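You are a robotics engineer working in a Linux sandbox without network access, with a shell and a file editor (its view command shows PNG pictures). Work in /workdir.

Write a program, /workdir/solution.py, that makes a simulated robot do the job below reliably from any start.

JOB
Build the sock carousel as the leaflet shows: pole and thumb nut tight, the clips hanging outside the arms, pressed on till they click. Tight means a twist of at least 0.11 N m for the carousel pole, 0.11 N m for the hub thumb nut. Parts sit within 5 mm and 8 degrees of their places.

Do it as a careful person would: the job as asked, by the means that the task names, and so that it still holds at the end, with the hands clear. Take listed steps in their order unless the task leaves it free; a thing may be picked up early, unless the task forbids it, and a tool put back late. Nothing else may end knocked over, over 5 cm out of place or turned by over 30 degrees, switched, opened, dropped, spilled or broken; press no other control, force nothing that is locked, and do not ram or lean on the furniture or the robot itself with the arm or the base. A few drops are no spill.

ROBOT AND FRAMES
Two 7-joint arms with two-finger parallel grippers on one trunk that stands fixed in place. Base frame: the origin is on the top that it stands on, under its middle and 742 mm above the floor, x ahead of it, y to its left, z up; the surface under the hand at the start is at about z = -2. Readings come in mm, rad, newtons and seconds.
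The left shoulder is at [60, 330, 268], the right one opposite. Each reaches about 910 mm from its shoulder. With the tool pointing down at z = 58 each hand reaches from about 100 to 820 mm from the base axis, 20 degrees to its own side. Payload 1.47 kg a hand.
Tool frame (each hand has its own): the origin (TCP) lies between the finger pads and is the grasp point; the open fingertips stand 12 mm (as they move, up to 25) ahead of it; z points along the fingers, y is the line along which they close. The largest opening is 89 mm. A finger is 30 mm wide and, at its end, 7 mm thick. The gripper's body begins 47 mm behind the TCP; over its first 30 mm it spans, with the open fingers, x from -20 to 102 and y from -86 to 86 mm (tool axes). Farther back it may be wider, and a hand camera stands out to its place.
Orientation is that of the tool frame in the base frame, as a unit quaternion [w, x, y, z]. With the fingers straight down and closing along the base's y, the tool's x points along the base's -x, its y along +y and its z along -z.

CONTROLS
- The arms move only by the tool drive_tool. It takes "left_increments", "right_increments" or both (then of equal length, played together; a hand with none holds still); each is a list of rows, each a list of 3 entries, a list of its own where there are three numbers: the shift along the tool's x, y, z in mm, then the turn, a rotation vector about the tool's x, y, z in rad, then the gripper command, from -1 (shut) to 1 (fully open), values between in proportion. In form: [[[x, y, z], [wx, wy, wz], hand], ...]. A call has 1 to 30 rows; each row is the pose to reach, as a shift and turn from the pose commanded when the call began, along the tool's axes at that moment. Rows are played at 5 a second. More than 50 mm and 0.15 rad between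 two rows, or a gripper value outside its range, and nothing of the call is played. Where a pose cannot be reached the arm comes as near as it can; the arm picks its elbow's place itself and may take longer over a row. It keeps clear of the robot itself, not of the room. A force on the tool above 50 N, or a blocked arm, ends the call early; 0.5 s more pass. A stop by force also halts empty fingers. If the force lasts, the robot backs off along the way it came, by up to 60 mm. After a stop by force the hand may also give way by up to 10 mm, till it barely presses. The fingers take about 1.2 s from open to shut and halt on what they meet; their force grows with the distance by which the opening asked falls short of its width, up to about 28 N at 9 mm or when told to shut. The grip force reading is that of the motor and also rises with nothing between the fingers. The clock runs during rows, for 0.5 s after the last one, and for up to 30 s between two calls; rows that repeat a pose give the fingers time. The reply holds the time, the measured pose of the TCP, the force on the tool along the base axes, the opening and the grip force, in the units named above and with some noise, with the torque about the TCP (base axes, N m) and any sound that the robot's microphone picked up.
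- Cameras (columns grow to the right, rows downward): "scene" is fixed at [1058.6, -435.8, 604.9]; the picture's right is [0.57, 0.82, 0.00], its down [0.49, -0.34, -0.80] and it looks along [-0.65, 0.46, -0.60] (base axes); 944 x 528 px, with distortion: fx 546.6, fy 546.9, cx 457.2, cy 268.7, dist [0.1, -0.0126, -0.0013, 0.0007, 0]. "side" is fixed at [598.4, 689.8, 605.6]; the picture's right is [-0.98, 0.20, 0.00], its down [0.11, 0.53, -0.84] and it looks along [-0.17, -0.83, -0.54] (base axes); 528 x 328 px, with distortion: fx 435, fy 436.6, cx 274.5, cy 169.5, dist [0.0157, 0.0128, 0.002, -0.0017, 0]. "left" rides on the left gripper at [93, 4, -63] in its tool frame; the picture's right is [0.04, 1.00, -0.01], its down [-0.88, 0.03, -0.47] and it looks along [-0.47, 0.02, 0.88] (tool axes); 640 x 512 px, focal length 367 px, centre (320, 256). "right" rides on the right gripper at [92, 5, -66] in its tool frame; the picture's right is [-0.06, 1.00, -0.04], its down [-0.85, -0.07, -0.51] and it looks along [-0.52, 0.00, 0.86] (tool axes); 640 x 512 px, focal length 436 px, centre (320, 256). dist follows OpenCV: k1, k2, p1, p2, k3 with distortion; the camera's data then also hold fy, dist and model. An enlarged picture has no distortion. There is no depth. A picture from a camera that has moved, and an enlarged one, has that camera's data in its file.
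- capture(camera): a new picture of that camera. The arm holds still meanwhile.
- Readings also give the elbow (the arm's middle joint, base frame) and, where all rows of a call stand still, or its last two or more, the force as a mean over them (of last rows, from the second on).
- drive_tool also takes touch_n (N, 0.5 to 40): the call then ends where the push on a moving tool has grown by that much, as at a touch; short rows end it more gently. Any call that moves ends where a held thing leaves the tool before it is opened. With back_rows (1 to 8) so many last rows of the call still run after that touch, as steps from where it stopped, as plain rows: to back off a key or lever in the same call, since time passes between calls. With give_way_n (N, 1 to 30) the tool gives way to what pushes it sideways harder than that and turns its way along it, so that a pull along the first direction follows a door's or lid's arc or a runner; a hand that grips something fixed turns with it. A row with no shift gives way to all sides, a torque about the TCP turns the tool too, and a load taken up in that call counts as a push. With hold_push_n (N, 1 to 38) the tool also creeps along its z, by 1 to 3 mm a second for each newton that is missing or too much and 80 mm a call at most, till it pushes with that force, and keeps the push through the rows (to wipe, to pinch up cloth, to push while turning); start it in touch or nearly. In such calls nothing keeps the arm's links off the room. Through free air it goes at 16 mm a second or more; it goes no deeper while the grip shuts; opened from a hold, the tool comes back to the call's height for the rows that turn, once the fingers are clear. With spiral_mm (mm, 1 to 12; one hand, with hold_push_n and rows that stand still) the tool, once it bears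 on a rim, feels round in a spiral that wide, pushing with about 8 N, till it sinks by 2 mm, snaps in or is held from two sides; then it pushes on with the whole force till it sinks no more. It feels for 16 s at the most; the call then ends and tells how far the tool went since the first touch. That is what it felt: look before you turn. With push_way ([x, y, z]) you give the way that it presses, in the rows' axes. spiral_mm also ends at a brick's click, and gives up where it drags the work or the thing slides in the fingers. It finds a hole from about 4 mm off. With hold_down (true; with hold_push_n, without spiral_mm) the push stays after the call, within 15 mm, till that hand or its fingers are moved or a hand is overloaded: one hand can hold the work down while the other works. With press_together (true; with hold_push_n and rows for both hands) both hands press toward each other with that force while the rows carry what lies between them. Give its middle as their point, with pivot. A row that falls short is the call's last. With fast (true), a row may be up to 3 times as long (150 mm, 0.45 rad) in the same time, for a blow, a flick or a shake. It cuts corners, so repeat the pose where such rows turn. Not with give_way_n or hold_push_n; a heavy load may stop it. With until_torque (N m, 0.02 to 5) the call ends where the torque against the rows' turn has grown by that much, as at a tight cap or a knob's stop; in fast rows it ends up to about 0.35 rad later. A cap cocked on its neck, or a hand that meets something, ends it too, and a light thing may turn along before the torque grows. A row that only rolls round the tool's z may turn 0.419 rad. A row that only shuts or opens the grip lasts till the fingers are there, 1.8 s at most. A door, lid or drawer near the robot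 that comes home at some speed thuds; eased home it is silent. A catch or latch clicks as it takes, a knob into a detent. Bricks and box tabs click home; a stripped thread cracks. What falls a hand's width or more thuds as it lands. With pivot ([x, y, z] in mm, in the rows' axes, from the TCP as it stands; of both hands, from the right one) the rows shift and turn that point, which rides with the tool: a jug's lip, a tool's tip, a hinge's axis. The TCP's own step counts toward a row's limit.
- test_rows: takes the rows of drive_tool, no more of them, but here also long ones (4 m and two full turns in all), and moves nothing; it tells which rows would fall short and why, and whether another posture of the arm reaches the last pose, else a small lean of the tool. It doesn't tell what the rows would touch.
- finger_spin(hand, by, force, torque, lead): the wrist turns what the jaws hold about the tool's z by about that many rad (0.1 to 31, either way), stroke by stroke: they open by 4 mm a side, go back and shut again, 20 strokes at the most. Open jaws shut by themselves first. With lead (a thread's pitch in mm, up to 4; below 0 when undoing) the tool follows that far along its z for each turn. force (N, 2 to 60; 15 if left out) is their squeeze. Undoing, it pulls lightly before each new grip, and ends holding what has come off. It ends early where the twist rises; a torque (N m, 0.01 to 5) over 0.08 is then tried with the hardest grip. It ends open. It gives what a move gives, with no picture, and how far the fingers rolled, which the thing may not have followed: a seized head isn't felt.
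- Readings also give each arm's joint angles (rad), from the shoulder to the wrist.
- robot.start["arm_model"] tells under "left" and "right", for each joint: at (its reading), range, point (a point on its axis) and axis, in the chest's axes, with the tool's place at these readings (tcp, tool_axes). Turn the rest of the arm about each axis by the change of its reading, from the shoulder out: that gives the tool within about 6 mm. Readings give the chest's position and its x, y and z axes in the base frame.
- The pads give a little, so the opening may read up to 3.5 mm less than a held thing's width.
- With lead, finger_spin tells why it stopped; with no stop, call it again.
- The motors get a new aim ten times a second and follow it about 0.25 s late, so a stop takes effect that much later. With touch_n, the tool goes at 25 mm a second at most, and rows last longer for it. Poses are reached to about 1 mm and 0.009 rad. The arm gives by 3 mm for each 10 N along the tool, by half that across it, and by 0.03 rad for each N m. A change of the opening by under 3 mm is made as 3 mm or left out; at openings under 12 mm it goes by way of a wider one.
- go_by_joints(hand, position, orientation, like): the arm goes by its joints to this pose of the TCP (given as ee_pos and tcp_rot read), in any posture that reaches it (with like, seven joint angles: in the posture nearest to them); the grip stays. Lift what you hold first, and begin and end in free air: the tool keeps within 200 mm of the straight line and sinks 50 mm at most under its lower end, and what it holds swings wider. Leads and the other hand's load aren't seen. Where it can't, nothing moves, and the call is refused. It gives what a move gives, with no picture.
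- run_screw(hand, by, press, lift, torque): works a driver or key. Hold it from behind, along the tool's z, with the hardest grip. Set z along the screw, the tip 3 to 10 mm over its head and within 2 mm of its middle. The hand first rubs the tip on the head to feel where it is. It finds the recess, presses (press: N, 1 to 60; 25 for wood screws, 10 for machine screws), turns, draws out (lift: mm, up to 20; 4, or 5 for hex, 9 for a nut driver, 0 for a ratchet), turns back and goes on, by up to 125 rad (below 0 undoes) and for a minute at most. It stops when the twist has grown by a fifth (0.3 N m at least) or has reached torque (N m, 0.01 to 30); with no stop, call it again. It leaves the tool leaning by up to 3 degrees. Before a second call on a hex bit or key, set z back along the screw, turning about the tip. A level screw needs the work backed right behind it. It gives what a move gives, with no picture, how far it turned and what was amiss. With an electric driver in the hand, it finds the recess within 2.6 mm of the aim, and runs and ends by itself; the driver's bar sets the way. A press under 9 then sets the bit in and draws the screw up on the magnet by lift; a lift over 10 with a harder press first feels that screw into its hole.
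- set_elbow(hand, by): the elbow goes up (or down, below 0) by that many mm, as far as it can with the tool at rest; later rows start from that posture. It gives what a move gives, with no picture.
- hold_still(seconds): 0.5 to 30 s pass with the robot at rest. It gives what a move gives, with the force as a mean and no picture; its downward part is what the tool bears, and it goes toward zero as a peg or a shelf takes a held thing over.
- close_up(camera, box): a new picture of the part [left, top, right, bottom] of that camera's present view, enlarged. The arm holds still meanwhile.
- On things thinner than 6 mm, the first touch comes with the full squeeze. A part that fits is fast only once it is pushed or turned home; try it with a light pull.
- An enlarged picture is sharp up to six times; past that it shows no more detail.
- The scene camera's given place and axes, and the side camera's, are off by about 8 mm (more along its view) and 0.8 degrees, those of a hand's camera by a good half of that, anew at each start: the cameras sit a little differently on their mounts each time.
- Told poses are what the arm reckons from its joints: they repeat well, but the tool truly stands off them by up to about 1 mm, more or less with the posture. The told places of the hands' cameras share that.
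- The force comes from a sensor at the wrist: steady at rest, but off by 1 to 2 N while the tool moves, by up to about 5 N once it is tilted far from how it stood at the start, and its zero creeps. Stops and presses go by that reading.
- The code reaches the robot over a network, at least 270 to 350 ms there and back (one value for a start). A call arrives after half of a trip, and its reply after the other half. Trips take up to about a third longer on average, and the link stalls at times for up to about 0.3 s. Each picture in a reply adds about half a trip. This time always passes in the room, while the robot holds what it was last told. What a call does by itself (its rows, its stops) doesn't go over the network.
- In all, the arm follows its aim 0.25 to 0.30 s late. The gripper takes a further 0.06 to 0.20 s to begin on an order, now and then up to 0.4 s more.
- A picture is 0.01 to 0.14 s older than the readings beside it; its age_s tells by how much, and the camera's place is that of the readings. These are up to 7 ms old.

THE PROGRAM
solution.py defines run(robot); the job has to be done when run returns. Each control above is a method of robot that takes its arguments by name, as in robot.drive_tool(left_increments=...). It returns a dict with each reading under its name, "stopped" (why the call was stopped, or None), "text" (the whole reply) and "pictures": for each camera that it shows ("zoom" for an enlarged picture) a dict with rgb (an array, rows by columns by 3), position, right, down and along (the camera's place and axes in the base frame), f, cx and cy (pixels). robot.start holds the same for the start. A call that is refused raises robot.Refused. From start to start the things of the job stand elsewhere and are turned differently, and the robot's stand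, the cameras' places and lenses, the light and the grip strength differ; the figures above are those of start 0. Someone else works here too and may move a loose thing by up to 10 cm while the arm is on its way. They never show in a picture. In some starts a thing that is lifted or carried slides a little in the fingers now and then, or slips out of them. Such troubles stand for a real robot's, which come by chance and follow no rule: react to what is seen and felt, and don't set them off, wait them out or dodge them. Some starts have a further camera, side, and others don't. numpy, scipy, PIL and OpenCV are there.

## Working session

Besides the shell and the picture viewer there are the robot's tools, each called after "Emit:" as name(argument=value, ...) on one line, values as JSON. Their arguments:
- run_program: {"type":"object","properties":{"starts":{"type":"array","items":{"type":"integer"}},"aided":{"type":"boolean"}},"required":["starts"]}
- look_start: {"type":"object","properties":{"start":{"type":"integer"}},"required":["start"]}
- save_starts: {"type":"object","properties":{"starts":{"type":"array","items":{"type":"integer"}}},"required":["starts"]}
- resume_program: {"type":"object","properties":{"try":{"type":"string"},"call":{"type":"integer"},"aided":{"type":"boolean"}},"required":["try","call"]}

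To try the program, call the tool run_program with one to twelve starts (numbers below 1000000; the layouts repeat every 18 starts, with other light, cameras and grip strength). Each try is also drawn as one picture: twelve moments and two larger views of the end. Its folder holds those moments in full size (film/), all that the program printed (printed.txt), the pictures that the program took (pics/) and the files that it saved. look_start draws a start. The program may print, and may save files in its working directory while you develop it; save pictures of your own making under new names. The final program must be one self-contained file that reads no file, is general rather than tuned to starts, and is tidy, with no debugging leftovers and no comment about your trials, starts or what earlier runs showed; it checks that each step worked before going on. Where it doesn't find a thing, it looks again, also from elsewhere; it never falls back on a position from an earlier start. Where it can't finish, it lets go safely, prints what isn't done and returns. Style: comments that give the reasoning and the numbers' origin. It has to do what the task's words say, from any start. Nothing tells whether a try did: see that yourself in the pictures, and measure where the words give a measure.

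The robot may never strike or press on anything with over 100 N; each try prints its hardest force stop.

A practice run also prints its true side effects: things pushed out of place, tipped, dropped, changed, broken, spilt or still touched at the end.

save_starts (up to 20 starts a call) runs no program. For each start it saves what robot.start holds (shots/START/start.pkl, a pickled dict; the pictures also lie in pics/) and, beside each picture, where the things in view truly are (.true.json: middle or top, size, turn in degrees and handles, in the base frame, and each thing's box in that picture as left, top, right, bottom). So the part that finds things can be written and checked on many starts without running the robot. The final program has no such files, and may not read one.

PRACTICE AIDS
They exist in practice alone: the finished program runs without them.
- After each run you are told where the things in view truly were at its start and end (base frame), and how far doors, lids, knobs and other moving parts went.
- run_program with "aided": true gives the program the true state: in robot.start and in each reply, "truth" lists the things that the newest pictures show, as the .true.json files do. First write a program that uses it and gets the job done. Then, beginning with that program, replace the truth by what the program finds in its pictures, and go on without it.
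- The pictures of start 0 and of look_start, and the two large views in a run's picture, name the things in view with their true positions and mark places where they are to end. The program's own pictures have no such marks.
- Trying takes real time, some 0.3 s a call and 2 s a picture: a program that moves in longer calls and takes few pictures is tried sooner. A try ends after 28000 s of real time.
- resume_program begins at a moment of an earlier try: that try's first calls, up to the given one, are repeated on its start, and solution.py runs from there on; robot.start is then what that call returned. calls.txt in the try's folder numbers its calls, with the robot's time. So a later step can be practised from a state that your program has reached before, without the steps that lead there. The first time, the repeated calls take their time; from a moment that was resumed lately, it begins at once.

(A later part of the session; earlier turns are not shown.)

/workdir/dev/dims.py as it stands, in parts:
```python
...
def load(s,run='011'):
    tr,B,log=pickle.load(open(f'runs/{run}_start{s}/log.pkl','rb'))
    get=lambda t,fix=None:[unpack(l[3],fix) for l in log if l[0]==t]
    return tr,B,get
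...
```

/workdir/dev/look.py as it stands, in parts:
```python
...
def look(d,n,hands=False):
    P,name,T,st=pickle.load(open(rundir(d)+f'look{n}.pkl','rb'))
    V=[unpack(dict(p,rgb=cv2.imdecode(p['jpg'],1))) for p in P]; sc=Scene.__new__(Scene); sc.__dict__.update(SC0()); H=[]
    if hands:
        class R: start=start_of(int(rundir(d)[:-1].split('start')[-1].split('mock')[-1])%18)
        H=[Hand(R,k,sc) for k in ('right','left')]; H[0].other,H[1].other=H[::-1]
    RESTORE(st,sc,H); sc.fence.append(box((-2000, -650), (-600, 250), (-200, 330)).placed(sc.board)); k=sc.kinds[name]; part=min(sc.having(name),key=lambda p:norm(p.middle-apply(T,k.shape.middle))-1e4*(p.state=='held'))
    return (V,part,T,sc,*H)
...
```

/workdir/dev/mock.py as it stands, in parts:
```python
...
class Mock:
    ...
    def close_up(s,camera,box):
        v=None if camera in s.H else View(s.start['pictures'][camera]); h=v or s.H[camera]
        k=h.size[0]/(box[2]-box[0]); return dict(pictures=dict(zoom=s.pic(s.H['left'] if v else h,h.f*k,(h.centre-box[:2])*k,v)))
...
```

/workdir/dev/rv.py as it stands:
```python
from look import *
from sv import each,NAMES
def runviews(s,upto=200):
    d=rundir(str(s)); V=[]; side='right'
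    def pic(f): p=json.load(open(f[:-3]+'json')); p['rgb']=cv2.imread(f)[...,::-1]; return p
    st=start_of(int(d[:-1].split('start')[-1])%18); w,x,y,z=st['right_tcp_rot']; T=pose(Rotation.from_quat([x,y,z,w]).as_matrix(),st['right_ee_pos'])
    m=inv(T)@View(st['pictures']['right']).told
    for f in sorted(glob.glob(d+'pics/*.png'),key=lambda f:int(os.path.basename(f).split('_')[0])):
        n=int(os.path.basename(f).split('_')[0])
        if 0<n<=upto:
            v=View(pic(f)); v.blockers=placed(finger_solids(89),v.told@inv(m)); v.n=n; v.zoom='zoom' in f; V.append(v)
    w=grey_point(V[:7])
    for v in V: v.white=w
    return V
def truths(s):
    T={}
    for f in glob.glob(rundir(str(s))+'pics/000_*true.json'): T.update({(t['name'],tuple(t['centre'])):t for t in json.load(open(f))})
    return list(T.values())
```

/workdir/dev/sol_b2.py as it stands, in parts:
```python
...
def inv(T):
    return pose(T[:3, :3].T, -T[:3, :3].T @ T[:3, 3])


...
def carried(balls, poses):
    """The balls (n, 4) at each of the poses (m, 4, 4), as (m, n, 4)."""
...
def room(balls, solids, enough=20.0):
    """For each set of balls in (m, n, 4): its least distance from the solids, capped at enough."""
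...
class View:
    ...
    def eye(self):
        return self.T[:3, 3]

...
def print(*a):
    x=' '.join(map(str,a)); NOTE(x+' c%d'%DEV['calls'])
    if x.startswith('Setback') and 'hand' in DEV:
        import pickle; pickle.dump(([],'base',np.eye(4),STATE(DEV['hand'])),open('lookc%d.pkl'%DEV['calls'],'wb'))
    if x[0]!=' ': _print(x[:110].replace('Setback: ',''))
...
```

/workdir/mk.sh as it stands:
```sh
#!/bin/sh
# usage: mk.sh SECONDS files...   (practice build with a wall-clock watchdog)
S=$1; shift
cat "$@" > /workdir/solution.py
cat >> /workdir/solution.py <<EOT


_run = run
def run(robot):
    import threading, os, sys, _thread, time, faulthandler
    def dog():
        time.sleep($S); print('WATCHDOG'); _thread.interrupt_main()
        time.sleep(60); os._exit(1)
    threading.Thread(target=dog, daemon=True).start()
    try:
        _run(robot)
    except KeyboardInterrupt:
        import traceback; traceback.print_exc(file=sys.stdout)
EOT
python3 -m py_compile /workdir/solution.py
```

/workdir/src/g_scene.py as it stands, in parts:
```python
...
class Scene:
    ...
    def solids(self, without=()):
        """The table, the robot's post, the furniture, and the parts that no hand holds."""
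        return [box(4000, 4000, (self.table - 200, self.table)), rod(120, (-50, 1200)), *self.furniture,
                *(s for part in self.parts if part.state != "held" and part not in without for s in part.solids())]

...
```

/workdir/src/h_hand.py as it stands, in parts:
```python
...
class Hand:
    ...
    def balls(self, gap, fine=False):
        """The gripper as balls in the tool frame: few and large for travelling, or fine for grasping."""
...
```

View /workdir/dev/m1.png

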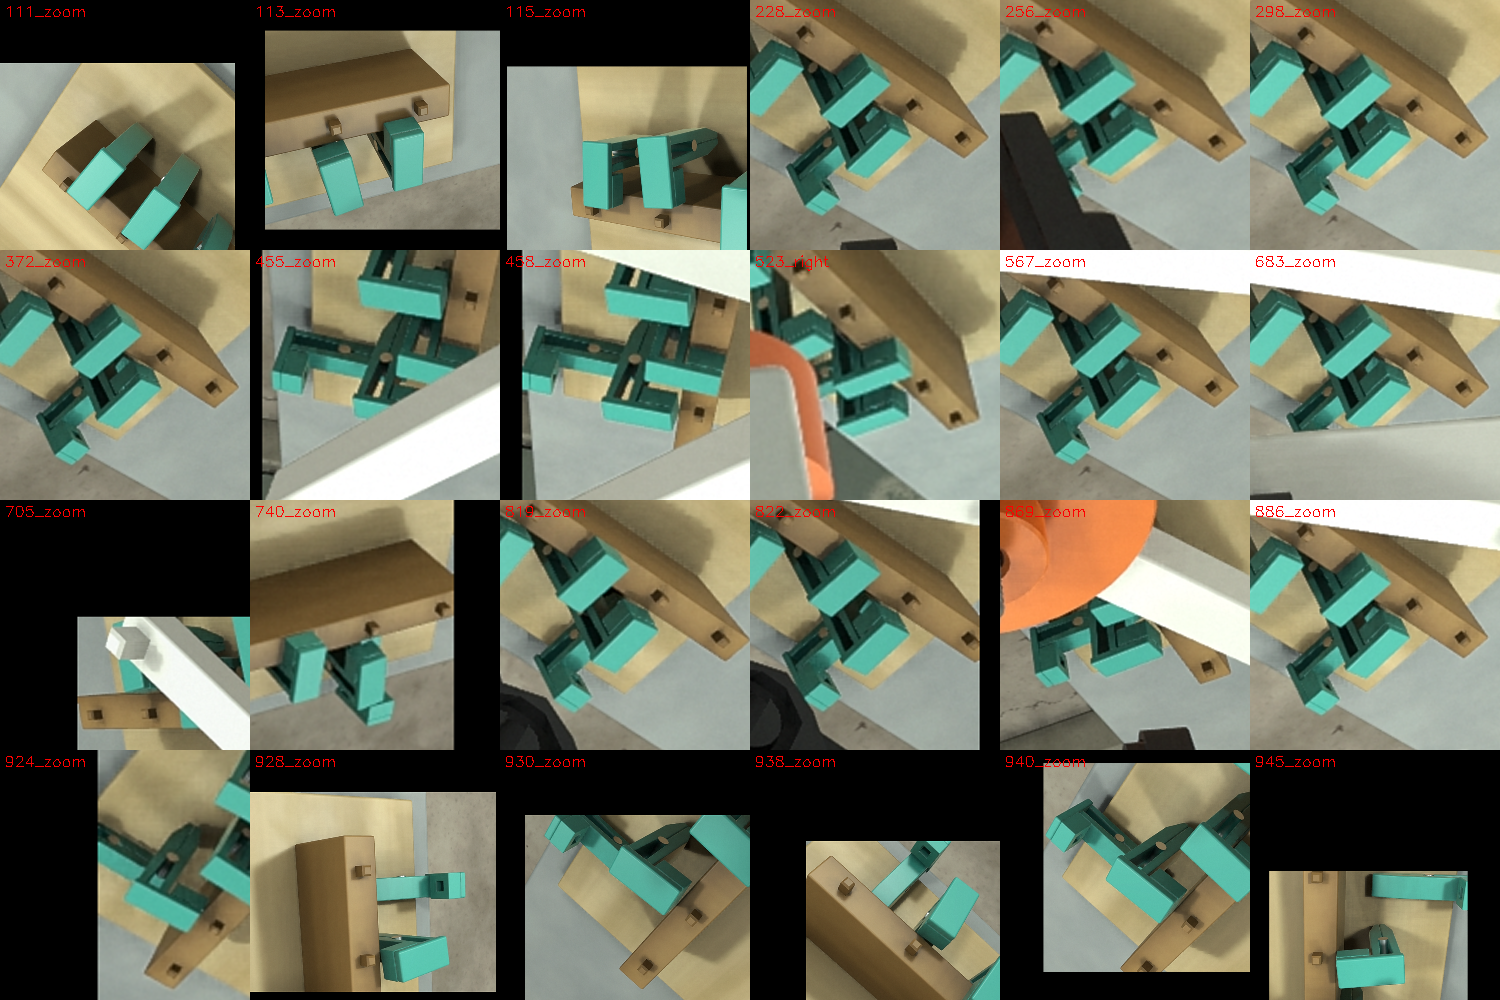

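```bash
cd /workdir && ls runs/031_start93/pics | grep -c true; ls runs/031_start93/film; sed -n 25,50p runs/031_start93/log.txt | cut -c1-170; sed -n 100,150p runs/031_start93/calls.txt | tr '\n' ';' | cut -c1-1500;  ./py dev/at.py 93 833 -340 25 70 85 228
```

```text
0
00_0s.png
01_54s.png
02_104s.png
03_197s.png
04_312s.png
05_593s.png
06_816s.png
07_1118s.png
08_1376s.png
09_1696s.png
10_1982s.png
11_2377s.png
inspect clip 3 0.85 moved 0.31 0.02 [832.5 -329.6 31.8] up 1.00 #3 c76 E[-0.5 -0.6 -0.2] 2/2 yaw173
seize clip right cost 1.73 grasp [7.9 -6.2 29.4] [0.0 0.3 -1.0] [-0.0 1.0 0.3] w 29.7 tool z [0.3 0.0 -1.0]
  still there 0.77 101 [0.1 -0.1 0.0]
  shut [-0.1 -0.9 0.2] gap 29.7 [0.2 -0.3 0.1]
inspect clip 3 0.85 moved 1.93 0.01 [832.6 -339.0 30.8] up 0.99 #4 c93 E[-0.4 -0.  -0.2] 6/6 yaw173
  steadied True [309.8 -51.1 45.4]
inspect clip 3 0.79 moved 0.70 0.04 [640.2 -347.9 31.1] up 0.99 #5 c99 E[-0.8  0.1  0.1] 8/8 yaw173
seize clip right cost 1.38 grasp [7.9 -0.0 27.2] [0.0 0.0 -1.0] [-0.0 1.0 0.0] w 29.7 tool z [-0.0 0.1 -1.0]
  still there 0.82 92 [-0.1 0.0 -0.2]
  shut [-0.4 -0.5 -0.2] gap 29.7 [-0.9 0.8 0.5]
inspect clip 3 0.76 moved 3.11 0.01 [645.5 -350.5 30.9] up 0.99 #6 c116 E[-0.5 -0.5 -0.1] 6/6 yaw173
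  steadied True [120.7 -51.4 45.4]
inspect pole 3 0.78 moved 1.19 0.06 [740.2 -179.1 18.3] up -0.00 #7 c122 E[ 0.2 -0.1  0.3] 90/90
seize pole right cost 1.29 grasp [19.1 0.0 94.2] [-1.0 0.0 -0.0] [-0.0 0.0 1.0] w 17.8 tool z [-0.0 -0.0 -1.0]
  still there 0.71 82 [0.2 0.2 0.3]
  shut [-0.3 -0.0 -0.1] gap 17.6 [-0.4 -0.1 0.5]
  hold pole 1 0 0.70 16 [0.1 -0.3 0.3] 0.03 slid 0.73 15 [0.5 -0.3 0.2] 0.06
  held 0.70 [0.1 -0.3 0.3] 0.03 #8 c130 E[ 0.  -0.1 -0.1] 90/90
put pole 0.77 tool z [0.0 1.0 0.0] q [-0.7 0.8 0.3 1.8 1.0 1.7 -2.6]
  REFUSED go_by_joints it found no way there; nothing moved
  refit [0.0 -0.0 0.0] [0.0 0.0 0.0] (0.00 0.89)
  hold pole 2 1 0.71 23 [0.4 -0.3 -0.4] 0.18 slid 0.74 21 [0.7 -0.2 -0.5] 0.23
  held 0.71 [0.5 -0.3 -0.5] 0.15 #9 c135 E[-0.7  0.4 -0.2] 0/0
  refit [0.0 -0.0 0.0] [0.0 0.0 0.0] (0.00 0.93)
  hold pole 2 1 0.70 22 [0.5 0.6 -0.1] 0.39 slid 0.74 19 [0.7 0.7 -0.1] 0.42
  held 0.74 [0.6 0.7 -0.0] 0.42 #10 c138 E[ 0.1 -0.7  0.6] 0/0
100 222.7 s drive_tool;101 224.3 s go_by_joints;102 224.6 s close_up;103 226.7 s drive_tool;104 228.7 s drive_tool;105 230.2 s drive_tool;106 231.5 s drive_tool;107 232.8 s drive_tool;108 234.2 s drive_tool;109 236.1 s drive_tool;110 237.8 s drive_tool;111 239.4 s go_by_joints;112 239.8 s close_up;113 242.6 s go_by_joints;114 243.0 s close_up;115 247.4 s go_by_joints;116 247.7 s close_up;117 251.3 s go_by_joints;118 251.7 s capture;119 256.3 s go_by_joints;120 256.6 s capture;121 259.4 s go_by_joints;122 259.8 s capture;123 263.9 s drive_tool;124 265.6 s go_by_joints;125 266.0 s capture;126 268.1 s drive_tool;127 270.0 s drive_tool;128 271.7 s drive_tool;129 273.7 s drive_tool;130 274.1 s capture;131 277.7 s go_by_joints;132 280.4 s go_by_joints;133 281.8 s go_by_joints;134 282.2 s capture;135 282.8 s close_up;136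 284.6 s drive_tool;137 284.9 s capture;138 285.4 s close_up;139 287.0 s drive_tool;140 288.1 s drive_tool;141 289.2 s drive_tool;142 290.3 s drive_tool;143 291.4 s drive_tool;144 292.5 s drive_tool;145 293.6 s drive_tool;146 294.8 s drive_tool;147 296.0 s drive_tool;148 297.6 s drive_tool;149 300.1 s drive_tool;150 302.6 s go_by_joints;
9
```

View /workdir/dev/m1.png

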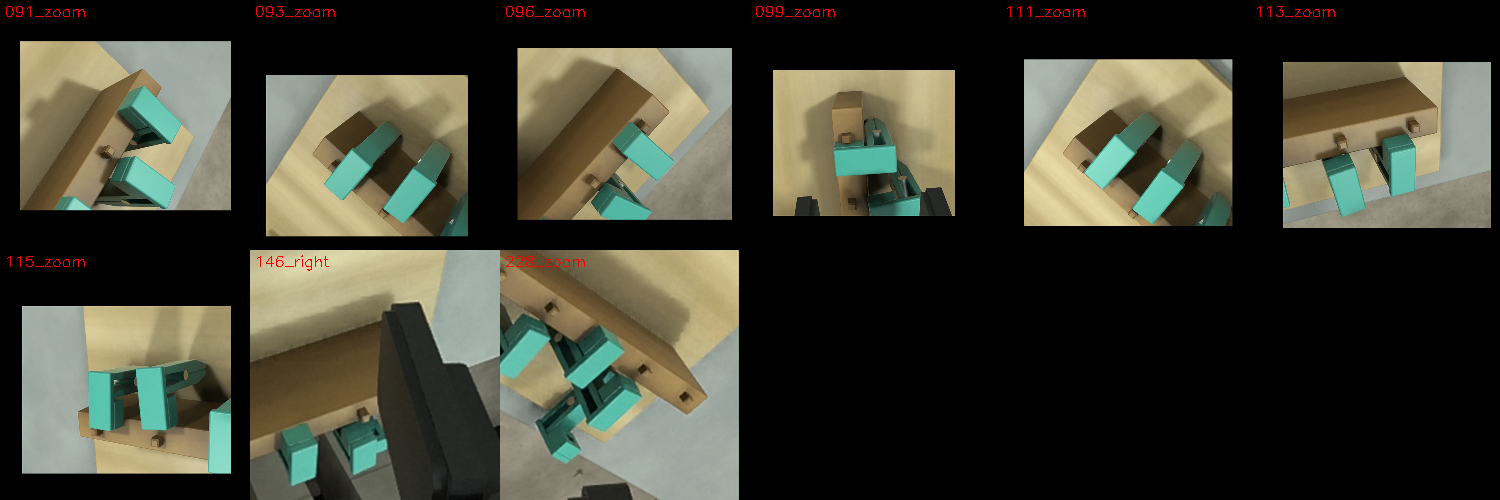

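```bash
cd /workdir && python3 -c "
import cv2,numpy as np,json,glob
d='runs/031_start93/'
j=json.load(open(sorted(glob.glob(d+'pics/*scene.json'))[0])); 
v=np.array([833,-345,25.])-j['position']; z=v@j['along']; u=j['cx']+j['f']*(v@j['right'])/z; w=j['cy']+j['f']*(v@j['down'])/z
ims=[]
for f in ['03_197s','04_312s','05_593s']:
    im=cv2.imread(d+'film/'+f+'.png'); print(im.shape,u,w); ims.append(cv2.resize(im,(640,int(640*im.shape[0]/im.shape[1]))))
cv2.imwrite('dev/m1.png',np.hstack(ims))
"; grep -n "HEARD" runs/031_start93/log.txt | head -3
```

```text
(400, 640, 3) 608.4727748216314 464.3142961297599
(400, 640, 3) 608.4727748216314 464.3142961297599
(400, 640, 3) 608.4727748216314 464.3142961297599
576:  HEARD snap c903
612:  HEARD snap c945
651:  HEARD snap c989
```

View /workdir/dev/m1.png

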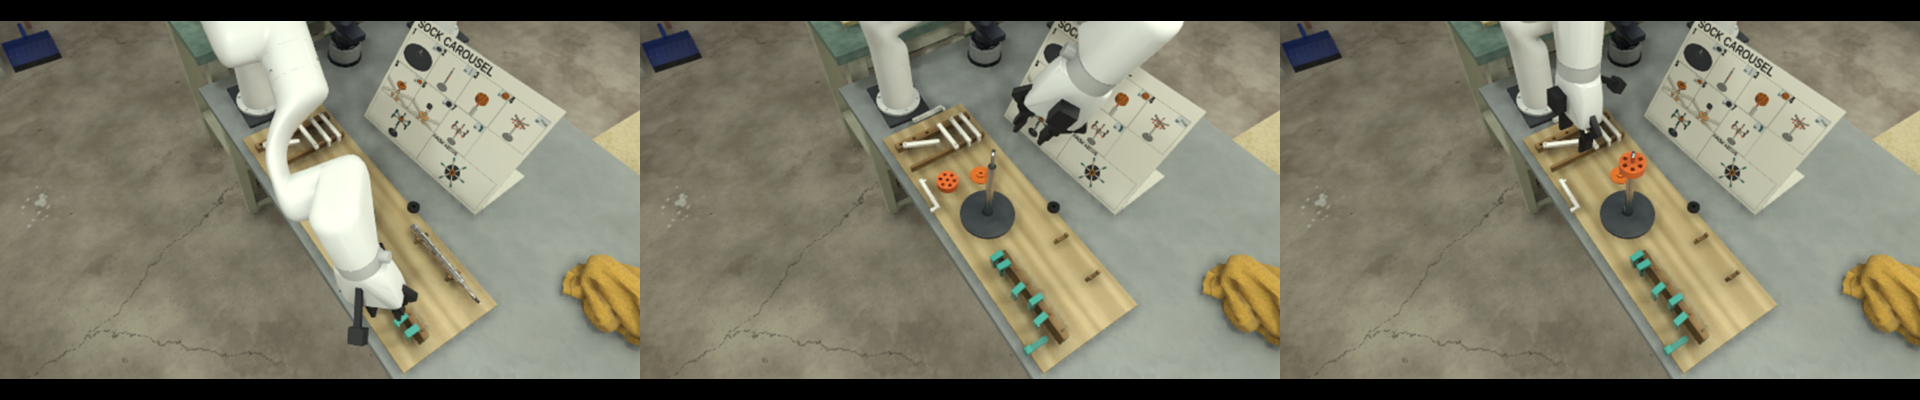

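```bash
cd /workdir && cat > exp/probe2.py <<'E'
import numpy as np
def run(robot):
    for k in range(10):
        r=robot.close_up(camera='scene',box=[530,420,690,510])
        print(round(r.get('t',0)),[(t['centre'],t['tilt']) for t in r['truth'] if t['name']=='sock clip' and t['centre'][0]>820])
        r=robot.hold_still(seconds=10); print(' t',r['t'])
E
./mk.sh 900 exp/probe2.py
```

```text
(no output)
```

Emit:
resume_program(try="031_start93", call=130, aided=true)

```text
start 93: the program ran to its end; ended at 389 s after 20 calls; force stops 0; side effects: wj pole is still touched; picture: runs/032_start93/film.png
truly, at the start (base frame, mm): arm hub middle [394.0, -343.0, 11.0], turned 173.0 degrees; hub cover middle [412.0, -255.0, 7.0], turned 64.0 degrees; carousel arm middle [150.0, -277.0, -1.0], turned -85.0 degrees; carousel arm middle [256.0, -349.0, 19.0], turned -109.0 degrees; carousel arm middle [403.0, -403.0, 7.0], turned -179.0 degrees; carousel arm middle [269.0, -276.0, 21.0], turned 3.0 degrees; carousel arm middle [266.0, -236.0, 21.0], turned -177.0 degrees; carousel arm middle [265.0, -205.0, 21.0], turned -176.0 degrees; carousel pole middle [740.0, -179.0, 18.0], turned 93.0 degrees; hub thumb nut middle [587.0, -150.0, 9.0], turned -91.0 degrees; sock clip middle [641.0, -348.0, 31.0], turned -74.0 degrees; sock clip middle [671.0, -348.0, 31.0], turned -89.0 degrees; sock clip middle [730.0, -351.0, 30.0], turned -78.0 degrees; sock clip middle [767.0, -333.0, 32.0], turned -87.0 degrees; sock clip middle [803.0, -345.0, 31.0], turned -80.0 degrees; sock clip middle [833.0, -329.0, 32.0], turned -86.0 degrees
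truly, at the end (base frame, mm): arm hub middle [394.0, -343.0, 11.0], turned 173.0 degrees; hub cover middle [412.0, -255.0, 7.0], turned 64.0 degrees; carousel arm middle [150.0, -277.0, -1.0], turned -85.0 degrees; carousel arm middle [257.0, -349.0, 19.0], turned -109.0 degrees; carousel arm middle [403.0, -403.0, 7.0], turned -179.0 degrees; carousel arm middle [269.0, -276.0, 21.0], turned 3.0 degrees; carousel arm middle [266.0, -236.0, 21.0], turned -177.0 degrees; carousel arm middle [265.0, -205.0, 21.0], turned -176.0 degrees; carousel pole middle [740.0, -179.0, 78.0], turned 94.0 degrees; hub thumb nut middle [587.0, -150.0, 9.0], turned -91.0 degrees; sock clip middle [646.0, -350.0, 31.0], turned -86.0 degrees; sock clip middle [671.0, -348.0, 31.0], turned -89.0 degrees; sock clip middle [730.0, -351.0, 30.0], turned -78.0 degrees; sock clip middle [767.0, -333.0, 32.0], turned -87.0 degrees; sock clip middle [803.0, -345.0, 31.0], turned -80.0 degrees; sock clip middle [835.0, -373.0, 16.0], turned 96.0 degrees
0 [([835.0, -373.0, 16.0], 90)]
 t 285.7
0 [([835.0, -373.0, 16.0], 90)]
 t 297.1
0 [([835.0, -373.0, 16.0], 90)]
 t 308.5
0 [([835.0, -373.0, 16.0], 90)]
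 t 320.0
0 [([835.0, -373.0, 16.0], 90)]
 t 331.3
0 [([835.0, -373.0, 16.0], 90)]
 t 342.8
0 [([835.0, -373.0, 16.0], 90)]
 t 354.4
0 [([835.0, -373.0, 16.0], 90)]
 t 365.9
0 [([835.0, -373.0, 16.0], 90)]
 t 377.3
0 [([835.0, -373.0, 16.0], 90)]
 t 388.7
```

```bash
cd /workdir && mv runs/032_start93 runs/032_probe; sed -i 's/seconds=10/seconds=6/' exp/probe2.py; ./mk.sh 900 exp/probe2.py
```

```text
(no output)
```

Emit:
resume_program(try="031_start93", call=93, aided=true)

```text
start 93: the program ran to its end; ended at 281 s after 20 calls; force stops 0; side effects: none; picture: runs/033_start93/film.png
truly, at the start (base frame, mm): arm hub middle [394.0, -343.0, 11.0], turned 173.0 degrees; hub cover middle [412.0, -255.0, 7.0], turned 64.0 degrees; carousel arm middle [150.0, -277.0, -1.0], turned -85.0 degrees; carousel arm middle [256.0, -349.0, 19.0], turned -109.0 degrees; carousel arm middle [403.0, -403.0, 7.0], turned -179.0 degrees; carousel arm middle [269.0, -276.0, 21.0], turned 3.0 degrees; carousel arm middle [266.0, -236.0, 21.0], turned -177.0 degrees; carousel arm middle [265.0, -205.0, 21.0], turned -176.0 degrees; carousel pole middle [740.0, -179.0, 18.0], turned 93.0 degrees; hub thumb nut middle [587.0, -150.0, 9.0], turned -91.0 degrees; sock clip middle [641.0, -348.0, 31.0], turned -74.0 degrees; sock clip middle [671.0, -348.0, 31.0], turned -89.0 degrees; sock clip middle [730.0, -351.0, 30.0], turned -78.0 degrees; sock clip middle [767.0, -333.0, 32.0], turned -87.0 degrees; sock clip middle [803.0, -345.0, 31.0], turned -80.0 degrees; sock clip middle [833.0, -329.0, 32.0], turned -86.0 degrees
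truly, at the end (base frame, mm): arm hub middle [394.0, -343.0, 11.0], turned 173.0 degrees; hub cover middle [412.0, -255.0, 7.0], turned 64.0 degrees; carousel arm middle [150.0, -277.0, -1.0], turned -85.0 degrees; carousel arm middle [257.0, -349.0, 19.0], turned -109.0 degrees; carousel arm middle [403.0, -403.0, 7.0], turned -179.0 degrees; carousel arm middle [269.0, -276.0, 21.0], turned 3.0 degrees; carousel arm middle [266.0, -236.0, 21.0], turned -177.0 degrees; carousel arm middle [265.0, -205.0, 21.0], turned -176.0 degrees; carousel pole middle [740.0, -179.0, 18.0], turned 93.0 degrees; hub thumb nut middle [587.0, -150.0, 9.0], turned -91.0 degrees; sock clip middle [641.0, -348.0, 31.0], turned -74.0 degrees; sock clip middle [671.0, -348.0, 31.0], turned -89.0 degrees; sock clip middle [730.0, -351.0, 30.0], turned -78.0 degrees; sock clip middle [767.0, -333.0, 32.0], turned -87.0 degrees; sock clip middle [803.0, -345.0, 31.0], turned -80.0 degrees; sock clip middle [833.0, -339.0, 31.0], turned -87.0 degrees
0 [([833.0, -339.0, 31.0], 6)]
 t 214.6
0 [([833.0, -339.0, 31.0], 6)]
 t 222.1
0 [([833.0, -339.0, 31.0], 6)]
 t 229.4
0 [([833.0, -339.0, 31.0], 6)]
 t 236.8
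0 [([833.0, -339.0, 31.0], 6)]
 t 244.2
0 [([833.0, -339.0, 31.0], 6)]
 t 251.6
0 [([833.0, -339.0, 31.0], 6)]
 t 259.0
0 [([833.0, -339.0, 31.0], 6)]
 t 266.3
0 [([833.0, -339.0, 31.0], 6)]
 t 273.7
0 [([833.0, -339.0, 31.0], 6)]
 t 281.1
```

```bash
cd /workdir && mv runs/033_start93 runs/033_probe; cat > dev/t11.py <<'E'
from rv import *
V0,part,T,sc,R,L=look('93',4,True)
clip=part; print(clip.middle, R.q.round(2))
for v in runviews(93,156):
    if v.n>=111:
        tool=v.told@inv(R.mount); print(v.n,v.eye.round(),tool[:3,3].round(),tool[:3,2].round(2),tool[:3,0].round(2), room(carried(R.balls(40,True),[tool]),clip.solids(),300).round())
for n in (5,6,7,8):
    print(n,look('93',n,True)[4].q.round(2))
E
./py dev/t11.py; sed -n 88,100p runs/031_start93/calls.txt | tr '\n' ';'
```

```text
[ 833.3  -340.78   31.7 ] [ 0.04  0.56 -0.02  1.72 -0.6   0.39  2.06]
111 [ 825. -466.  217.] [ 785. -388.  150.] [ 0.33  0.22 -0.92] [ 0.69 -0.72  0.08] [81.]
113 [ 771. -236.  220.] [ 801. -325.  164.] [ 0.34 -0.02 -0.94] [-0.09  0.99 -0.05] [81.]
115 [ 718. -398.  216.] [ 752. -324.  140.] [ 0.5  -0.21 -0.84] [-0.02 -0.97  0.23] [80.]
118 [ 531. -405.  218.] [ 596. -338.  159.] [ 0.19 -0.07 -0.98] [-0.6  -0.8  -0.06] [212.]
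120 [ 638. -226.  219.] [ 613. -316.  160.] [ 0.35 -0.23 -0.91] [ 0.55  0.84 -0.01] [198.]
122 [ 698. -462.  216.] [ 623. -422.  145.] [ 0.2   0.43 -0.88] [ 0.98 -0.14  0.15] [202.]
126 [ 733. -342.  177.] [ 644. -359.  113.] [-0.05  0.14 -0.99] [ 0.96  0.28 -0.01] [134.]
137 [ 750. -417.  221.] [ 659. -398.  161.] [-0.03  0.24 -0.97] [ 1.   -0.03 -0.03] [175.]
139 [ 708. -247.  222.] [ 661. -331.  168.] [ 0.02 -0.15 -0.99] [ 0.54  0.83 -0.11] [158.]
141 [ 582. -456.  222.] [ 628. -372.  168.] [-0.02  0.15 -0.99] [-0.54 -0.84 -0.11] [190.]
144 [ 670. -284.  205.] [ 682. -194.  141.] [ 0.32  0.02 -0.95] [ 0.1  -0.99  0.02] [178.]
146 [677. -75. 207.] [ 707. -165.  150.] [ 0.34 -0.02 -0.94] [-0.09  1.   -0.05] [189.]
148 [ 844. -247.  205.] [ 753. -228.  145.] [-0.03  0.24 -0.97] [ 1.   -0.04 -0.04] [114.]
152 [ 812. -174.  143.] [ 723. -180.   78.] [ 0.   -0.01 -1.  ] [1.   0.06 0.  ] [138.]
5 [-0.35  0.39  0.04  1.84  0.6   0.94 -0.57]
6 [-0.08  0.42 -0.05  1.66  0.18  1.11  1.92]
7 [0.05 0.98 0.04 0.81 0.22 1.36 0.07]
8 [ 0.23  0.9  -0.01  1.09 -0.01  1.17  0.17]
88 196.9 s go_by_joints;89 197.4 s close_up;90 201.0 s go_by_joints;91 201.3 s close_up;92 206.7 s go_by_joints;93 207.1 s close_up;94 210.9 s go_by_joints;95 211.3 s close_up;96 215.7 s go_by_joints;97 216.1 s close_up;98 218.7 s go_by_joints;99 219.0 s close_up;100 222.7 s drive_tool;
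```

```bash
cd /workdir && sed -i 's/range(10)/range(1)/; s/seconds=6/seconds=1/' exp/probe2.py; ./mk.sh 900 exp/probe2.py; ./py dev/at.py 93 833 -340 25 90 116 160; python3 - <<'E'
import cv2,numpy as np
d='/workdir/runs/031_start93/pics/'
cv2.imwrite('/workdir/dev/m1.png',np.hstack([cv2.imread(d+f'{n}_right.png') for n in (144,146,148)]))
E
```

```text
1
```

View /workdir/dev/m1.png

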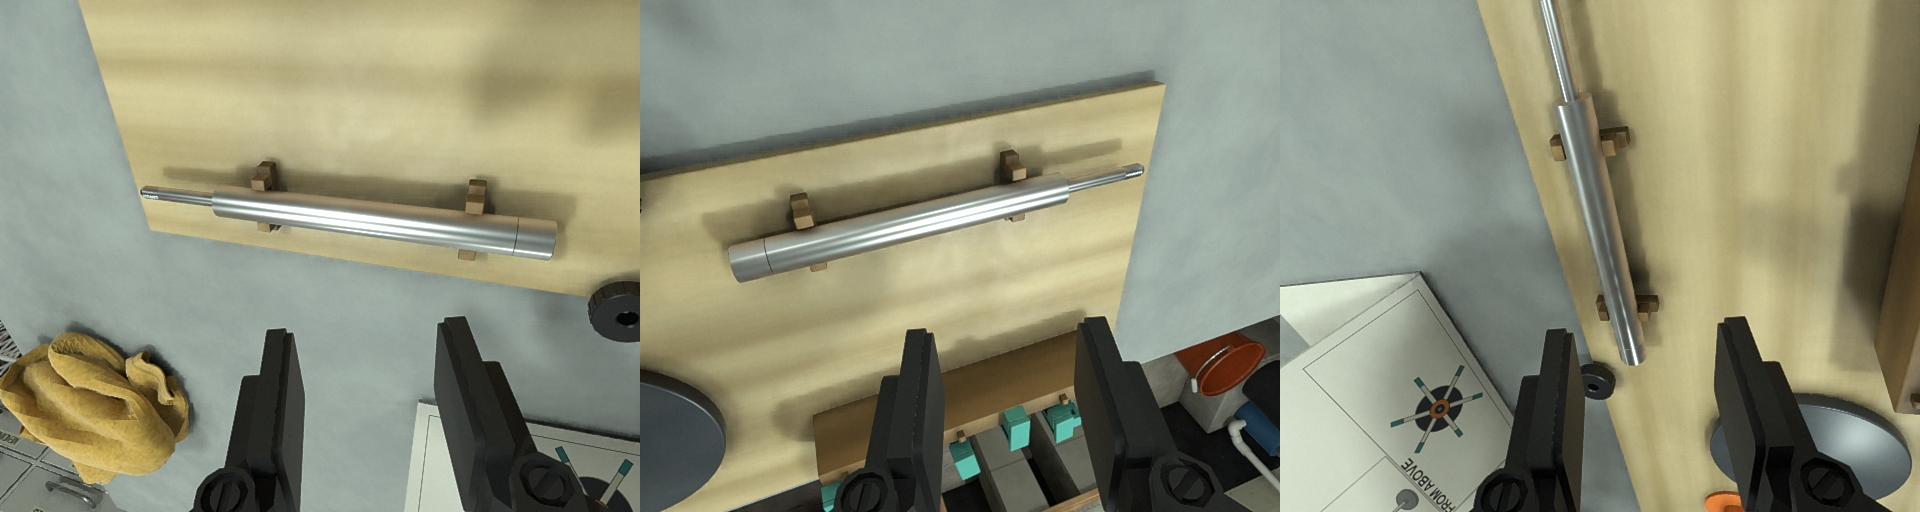

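Emit:
resume_program(try="031_start93", call=102, aided=true)

```text
start 93: the program ran to its end; ended at 227 s after 2 calls; force stops 0; side effects: none; picture: runs/034_start93/film.png
truly, at the start (base frame, mm): arm hub middle [394.0, -343.0, 11.0], turned 173.0 degrees; hub cover middle [412.0, -255.0, 7.0], turned 64.0 degrees; carousel arm middle [150.0, -277.0, -1.0], turned -85.0 degrees; carousel arm middle [256.0, -349.0, 19.0], turned -109.0 degrees; carousel arm middle [403.0, -403.0, 7.0], turned -179.0 degrees; carousel arm middle [269.0, -276.0, 21.0], turned 3.0 degrees; carousel arm middle [266.0, -236.0, 21.0], turned -177.0 degrees; carousel arm middle [265.0, -205.0, 21.0], turned -176.0 degrees; carousel pole middle [740.0, -179.0, 18.0], turned 93.0 degrees; hub thumb nut middle [587.0, -150.0, 9.0], turned -91.0 degrees; sock clip middle [641.0, -348.0, 31.0], turned -74.0 degrees; sock clip middle [671.0, -348.0, 31.0], turned -89.0 degrees; sock clip middle [730.0, -351.0, 30.0], turned -78.0 degrees; sock clip middle [767.0, -333.0, 32.0], turned -87.0 degrees; sock clip middle [803.0, -345.0, 31.0], turned -80.0 degrees; sock clip middle [833.0, -329.0, 32.0], turned -86.0 degrees
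truly, at the end (base frame, mm): arm hub middle [394.0, -343.0, 11.0], turned 173.0 degrees; hub cover middle [412.0, -255.0, 7.0], turned 64.0 degrees; carousel arm middle [150.0, -277.0, -1.0], turned -85.0 degrees; carousel arm middle [257.0, -349.0, 19.0], turned -109.0 degrees; carousel arm middle [403.0, -403.0, 7.0], turned -179.0 degrees; carousel arm middle [269.0, -276.0, 21.0], turned 3.0 degrees; carousel arm middle [266.0, -236.0, 21.0], turned -177.0 degrees; carousel arm middle [265.0, -205.0, 21.0], turned -176.0 degrees; carousel pole middle [740.0, -179.0, 18.0], turned 93.0 degrees; hub thumb nut middle [587.0, -150.0, 9.0], turned -91.0 degrees; sock clip middle [641.0, -348.0, 31.0], turned -74.0 degrees; sock clip middle [671.0, -348.0, 31.0], turned -89.0 degrees; sock clip middle [730.0, -351.0, 30.0], turned -78.0 degrees; sock clip middle [767.0, -333.0, 32.0], turned -87.0 degrees; sock clip middle [803.0, -345.0, 31.0], turned -80.0 degrees; sock clip middle [833.0, -339.0, 31.0], turned -87.0 degrees
0 [([833.0, -339.0, 31.0], 6)]
 t 227.2
```

```bash
cd /workdir && mv runs/034_start93 runs/034_probe
```

```text
(no output)
```

Emit:
resume_program(try="031_start93", call=110, aided=true)

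```text
start 93: the program ran to its end; ended at 240 s after 2 calls; force stops 0; side effects: none; picture: runs/035_start93/film.png
truly, at the start (base frame, mm): arm hub middle [394.0, -343.0, 11.0], turned 173.0 degrees; hub cover middle [412.0, -255.0, 7.0], turned 64.0 degrees; carousel arm middle [150.0, -277.0, -1.0], turned -85.0 degrees; carousel arm middle [256.0, -349.0, 19.0], turned -109.0 degrees; carousel arm middle [403.0, -403.0, 7.0], turned -179.0 degrees; carousel arm middle [269.0, -276.0, 21.0], turned 3.0 degrees; carousel arm middle [266.0, -236.0, 21.0], turned -177.0 degrees; carousel arm middle [265.0, -205.0, 21.0], turned -176.0 degrees; carousel pole middle [740.0, -179.0, 18.0], turned 93.0 degrees; hub thumb nut middle [587.0, -150.0, 9.0], turned -91.0 degrees; sock clip middle [641.0, -348.0, 31.0], turned -74.0 degrees; sock clip middle [671.0, -348.0, 31.0], turned -89.0 degrees; sock clip middle [730.0, -351.0, 30.0], turned -78.0 degrees; sock clip middle [767.0, -333.0, 32.0], turned -87.0 degrees; sock clip middle [803.0, -345.0, 31.0], turned -80.0 degrees; sock clip middle [833.0, -329.0, 32.0], turned -86.0 degrees
truly, at the end (base frame, mm): arm hub middle [394.0, -343.0, 11.0], turned 173.0 degrees; hub cover middle [412.0, -255.0, 7.0], turned 64.0 degrees; carousel arm middle [150.0, -277.0, -1.0], turned -85.0 degrees; carousel arm middle [257.0, -349.0, 19.0], turned -109.0 degrees; carousel arm middle [403.0, -403.0, 7.0], turned -179.0 degrees; carousel arm middle [269.0, -276.0, 21.0], turned 3.0 degrees; carousel arm middle [266.0, -236.0, 21.0], turned -177.0 degrees; carousel arm middle [265.0, -205.0, 21.0], turned -176.0 degrees; carousel pole middle [740.0, -179.0, 18.0], turned 93.0 degrees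; hub thumb nut middle [587.0, -150.0, 9.0], turned -91.0 degrees; sock clip middle [646.0, -350.0, 31.0], turned -86.0 degrees; sock clip middle [671.0, -348.0, 31.0], turned -89.0 degrees; sock clip middle [730.0, -351.0, 30.0], turned -78.0 degrees; sock clip middle [767.0, -333.0, 32.0], turned -87.0 degrees; sock clip middle [803.0, -345.0, 31.0], turned -80.0 degrees; sock clip middle [835.0, -373.0, 16.0], turned 99.0 degrees
0 [([835.0, -373.0, 16.0], 90)]
 t 240.2
```

```bash
cd /workdir && mv runs/035_start93 runs/035_probe; grep -c SLID runs/031_start*/log.txt | tr '\n' ' '; echo; n=$(grep -n "missed the clip" runs/031_start87/log.txt | head -1 | cut -d: -f1); sed -n "$((n-62)),$((n+26))p" runs/031_start87/log.txt | grep -v "swing\|refit" | cut -c1-150
```

```text
runs/031_start100/log.txt:4 runs/031_start103/log.txt:4 runs/031_start104/log.txt:2 runs/031_start87/log.txt:7 runs/031_start88/log.txt:4 runs/031_start89/log.txt:9 runs/031_start91/log.txt:7 runs/031_start92/log.txt:3 runs/031_start93/log.txt:4 runs/031_start95/log.txt:5 runs/031_start98/log.txt:7 runs/031_start99/log.txt:0 
  try (3 0) H 5.20 of 6.93 [-0.3 -0.1 5.0] at [3.1 0.7]
    . 6.40 [0.0 0.0 0.0] [0.0 0.0]
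    . 5.30 [-0.3 -0.3 3.0] [0.7 -0.5]
    . 5.10 [-0.4 0.0 3.9] [1.1 -0.5]
    . 4.90 [0.2 -0.3 5.0] [1.1 -0.5]
  try (-3 0) H 5.40 of 6.93 [0.2 -0.3 5.0] at [-2.0 0.3]
  hold clip 2 1 0.75 31 [-0.1 0.1 0.0] 0.27 slid 0.68 38 [0.5 0.0 -0.5] 0.28
  held 0.73 [-0.0 -0.0 0.0] 0.36 #104 c1180 E[-0.1  2.4 -0.1] 0/1 yaw-14
    . 8.39 [0.0 0.0 0.0] [0.0 0.0]
    . 6.09 [-0.2 -0.2 0.6] [0.0 -0.2]
    . 5.29 [-0.5 -0.3 3.2] [0.4 -0.2]
    . 4.99 [-0.9 -0.2 4.6] [0.9 -0.2]
  try (0 2) H 5.49 of 6.93 [-0.9 -0.2 4.6] at [0.5 2.4]
    . 7.19 [0.0 0.0 0.0] [0.0 0.0]
    . 5.59 [-0.1 -0.6 2.8] [0.3 -0.6]
    . 5.39 [0.4 -0.6 3.6] [0.2 -0.7]
    . 5.09 [-0.7 -0.3 5.4] [0.6 -0.7]
  try (0 -2) H 5.59 of 6.93 [-0.7 -0.3 5.4] at [0.9 -1.1]
    . 7.29 [0.0 0.0 0.0] [0.0 0.0]
    . 5.49 [0.4 -0.5 2.5] [-0.3 -0.2]
    . 5.19 [-0.2 -0.5 3.8] [0.1 -0.1]
    . 4.99 [-0.5 -0.4 5.3] [0.3 -0.1]
  try (2 1) H 5.49 of 6.93 [-0.5 -0.4 5.3] at [2.5 1.5]
    . 7.09 [0.0 0.0 0.0] [0.0 0.0]
    . 5.59 [0.1 -0.3 2.2] [0.3 -0.3]
    . 5.19 [-0.3 0.0 3.9] [0.6 -0.4]
    . 4.89 [0.0 -0.4 5.5] [0.4 -0.6]
  try (-2 -1) H 5.39 of 6.93 [0.0 -0.4 5.5] at [-1.2 -0.4]
    . 6.49 [0.0 0.0 0.0] [0.0 0.0]
    . 4.29 [0.0 0.0 -0.3] [-0.5 -0.1]
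    . 1.49 [0.0 -0.1 -0.3] [0.4 -0.5]
    . -1.41 [-0.1 -0.1 0.0] [0.2 -0.5]
  try (2 -1) H -0.91 of 6.93 [-0.1 -0.1 0.0] at [2.3 -0.8]
    . 7.09 [-0.1 -0.1 0.0] [0.0 0.0]
    . 5.79 [0.7 -0.6 2.5] [0.2 0.1]
    . 5.19 [0.0 -0.6 6.5] [0.5 0.6]
    . 4.69 [-0.8 -0.4 10.6] [0.6 1.0]
    . 4.39 [-0.4 -0.7 13.5] [0.4 1.2]
    . 3.99 [0.1 -1.1 17.9] [0.5 1.4]
    . 3.59 [0.4 -1.8 20.7] [1.2 1.8]
    . 2.79 [-1.4 -3.3 25.4] [1.6 2.1]
    . 2.19 [-0.3 -3.6 28.5] [2.3 1.9]
    . 1.39 [0.6 -4.4 31.8] [3.1 1.6]
    . 1.69 [0.0 -5.9 34.9] [4.1 1.2]
    . 1.79 [0.2 -6.3 36.9] [4.7 1.4]
  on clip H -6.21 [0.2 -6.3 36.9] 
  HEARD thud c1226
    . 12.1 [0.0 0.0 0.0] [0.0 0.0]
    . 9.27 [-0.2 0.2 -0.1] [-0.1 0.5]
    . 6.07 [-0.2 0.1 -0.1] [0.0 0.5]
    . 3.17 [0.0 0.3 -0.2] [-0.0 0.2]
    . 2.17 [0.4 -0.4 3.2] [0.3 0.1]
    . 1.87 [-1.3 -0.7 7.1] [0.0 1.3]
    . 1.57 [-1.5 -1.5 11.0] [0.1 1.4]
    . 1.37 [-0.3 -1.7 13.2] [-0.0 1.6]
    . 1.07 [-1.4 -0.9 16.8] [0.3 1.5]
    . 0.67 [-1.5 -1.5 20.5] [0.3 1.7]
    . 0.57 [0.7 -1.6 22.8] [0.1 1.5]
    . 0.27 [-0.8 -2.8 26.7] [0.2 1.6]
    . -0.03 [-0.6 -3.4 30.1] [0.5 1.9]
  pressed clip H -8.03 [-0.6 -3.4 30.1] 
Setback: the fingers missed the clip. c1245
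  turn 2.00 4.92
  seat clip set 0.24 H 5.69 aside 0.48 angle 2.16 #105 c1251 E[-67.7 -81.1   6. ] 2/0 yaw-12
Setback: the clip is not on its seat. c1251
found clip 0.69 [531.8 -237.0 18.2] -0.26
inspect clip 3 0.73 moved 0.92 0.05 [531.2 -237.5 18.2] up -0.25 #106 c1277 E[-0.8 -0.5  0.2] 105/105 yaw-12
seize clip right cost 1.72 grasp [7.9 19.8 16.7] [-0.0 -0.5 -0.9] [-0.0 0.9 -0.5] w 29.7 tool z [-0.1 1.0 -0.3]
  still there 0.76 159 [-0.2 -0.3 -0.3]
  shut [-1.1 -0.5 0.3] gap 29.7 [0.3 -0.5 0.2]
  hold clip 1 0 0.55 59 [0.3 0.0 0.4] 0.11 slid 0.69 41 [-1.3 0.2 2.9] 4.11
  held 0.55 [0.3 0.0 0.4] 0.11 #107 c1290 E[-0.2 -0.7 -1.2] 105/105 yaw-12
  hold clip 1 0 0.58 53 [0.3 0.3 0.4] 0.09 slid 0.67 45 [-2.6 0.5 3.9] 6.46
```

```bash
cd /workdir && n=$(grep -n "missed the clip" runs/031_start103/log.txt | head -1 | cut -d: -f1); sed -n "$((n-58)),$((n+22))p" runs/031_start103/log.txt | grep -v "swing\|refit" | cut -c1-150
```

```text
  HEARD snap c950
    . 6.88 [-7.7 -1.5 22.8] [0.8 -0.3]
  on clip H -1.12 [-7.7 -1.5 22.8] snap
  seat clip fast 0.71 H -0.17 aside 0.20 angle 0.51 #87 c959 E[-0.5 -0.4 -0.3] 0/0 yaw9
== done clip t 1966 real 4410
inspect clip 3 0.73 moved 54.0 1.46 [723.1 -335.4 18.3] up 0.01 #88 c965 E[ 0.1 -0.4 -0.7] 89/90 yaw9
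seize clip right cost 1.81 grasp [-11.0 0.0 21.2] [0.7 0.0 -0.7] [0.7 0.0 0.7] w 13.5 tool z [0.0 0.7 -0.7]
  still there 0.88 73 [-0.1 0.0 0.3]
  shut [-0.1 -0.0 -0.6] gap 13.6 [0.5 -0.3 -1.9]
  hold clip 1 0 0.30 14 [-0.2 -0.0 -0.2] 0.01 SLID 0.83 11 [-0.4 0.2 2.0] 9.02
  held 0.83 [-0.4 0.2 2.0] 9.02 #89 c973 E[-0.6 -0.3 -4.4] 80/90 yaw9
put clip 0.94 tool z [-0.4 0.4 -0.8] q [0.1 0.1 0.0 1.9 0.5 1.5 -2.3]
  REFUSED go_by_joints it found no way there; nothing moved
  hold clip 1 0 0.66 17 [0.2 0.2 0.2] 0.02 slid 0.67 8 [-0.5 0.0 -2.8] 14.8
  held 0.65 [0.2 0.3 0.2] 0.04 #90 c979 E[-0.8  3.   0.2] 1/4 yaw9
  hold clip 2 1 0.05 85 [0.0 0.0 0.0] 0.09 slid 0.13 52 [-2.9 0.0 -4.4] 12.2
  held 0.04 [0.0 0.1 0.0] 0.14 #91 c982 E[  8.4  -8.4 -17. ] 1/52 yaw10
    . 8.84 [0.0 0.0 0.0] [0.0 0.0]
    . 6.64 [0.2 -0.2 0.0] [0.0 0.1]
    . 4.24 [1.3 -1.3 2.0] [1.0 -0.6]
    . 3.24 [1.6 -1.8 2.6] [1.2 -0.9]
    . 2.54 [1.2 -1.8 3.9] [1.7 -1.6]
    . 0.64 [1.5 -1.9 3.1] [2.1 -2.2]
    . -0.76 [2.0 -2.0 2.8] [2.2 -3.3]
  try (0 0) H -0.26 of 6.77 [2.0 -2.0 2.8] at [-3.6 0.5]
    . 7.74 [2.0 -2.0 2.8] [0.0 0.0]
    . 6.64 [1.5 -2.0 5.5] [-0.4 -0.3]
    . 5.94 [-1.0 -1.4 10.9] [-0.7 -0.8]
    . 5.64 [-1.3 -0.2 16.9] [-0.6 -1.1]
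    . 5.54 [-2.7 1.4 20.9] [-0.4 -1.1]
    . 5.24 [-4.0 2.6 26.6] [-0.3 -1.3]
    . 4.84 [-3.4 3.7 32.2] [-0.6 -1.4]
    . 4.54 [-3.9 3.6 34.4] [-0.6 -1.4]
    . 4.04 [-4.8 3.5 36.6] [-0.5 -1.6]
  on clip H -3.96 [-4.8 3.5 36.6] 
  HEARD thud c1000
    . 12.1 [0.0 0.0 0.0] [0.0 0.0]
    . 9.24 [-0.2 0.0 0.0] [-0.6 1.0]
    . 6.14 [-0.2 -0.2 -0.1] [-0.6 0.4]
    . 2.94 [-0.1 -0.4 0.1] [-0.6 0.2]
    . 1.74 [-0.9 -0.4 3.0] [-0.6 -0.2]
    . 1.34 [-2.5 0.3 7.4] [-0.6 -0.5]
    . 1.54 [-2.1 -0.9 10.6] [-0.4 -1.2]
    . 1.04 [-1.8 1.6 14.1] [-0.3 -1.1]
    . 0.64 [-3.5 0.9 19.6] [-0.3 -1.4]
    . 0.44 [-4.0 1.8 22.5] [-0.3 -1.6]
    . 0.14 [-3.1 2.5 26.0] [-0.2 -1.7]
    . -0.16 [-4.6 3.0 30.5] [-0.1 -2.1]
  pressed clip H -8.16 [-4.6 3.0 30.5] 
Setback: the fingers missed the clip. c1018
  seat clip set 0.13 H 2.89 aside 0.85 angle 0.45 #92 c1024 E[ 41.7 101.4   2.5] 0/0 yaw8
Setback: the clip is not on its seat. c1024
found clip 0.68 [182.2 -71.6 0.3] 0.01
inspect clip 3 0.73 moved 0.48 0.02 [681.9 -307.0 33.3] up 0.99 #93 c1084 E[-0.1 -0.  -0.7] 6/6 yaw8
seize clip right cost 1.20 grasp [7.7 -0.0 28.6] [0.0 0.0 -1.0] [-0.0 1.0 0.0] w 29.0 tool z [0.0 0.1 -1.0]
  still there 0.79 143 [0.1 0.2 0.3]
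  shut [-0.2 0.2 0.4] gap 29.2 [1.9 4.2 1.3]
  hold clip 1 0 0.49 62 [0.1 -0.5 0.1] 0.03 slid 0.53 57 [-0.7 -0.4 1.1] 0.88
```

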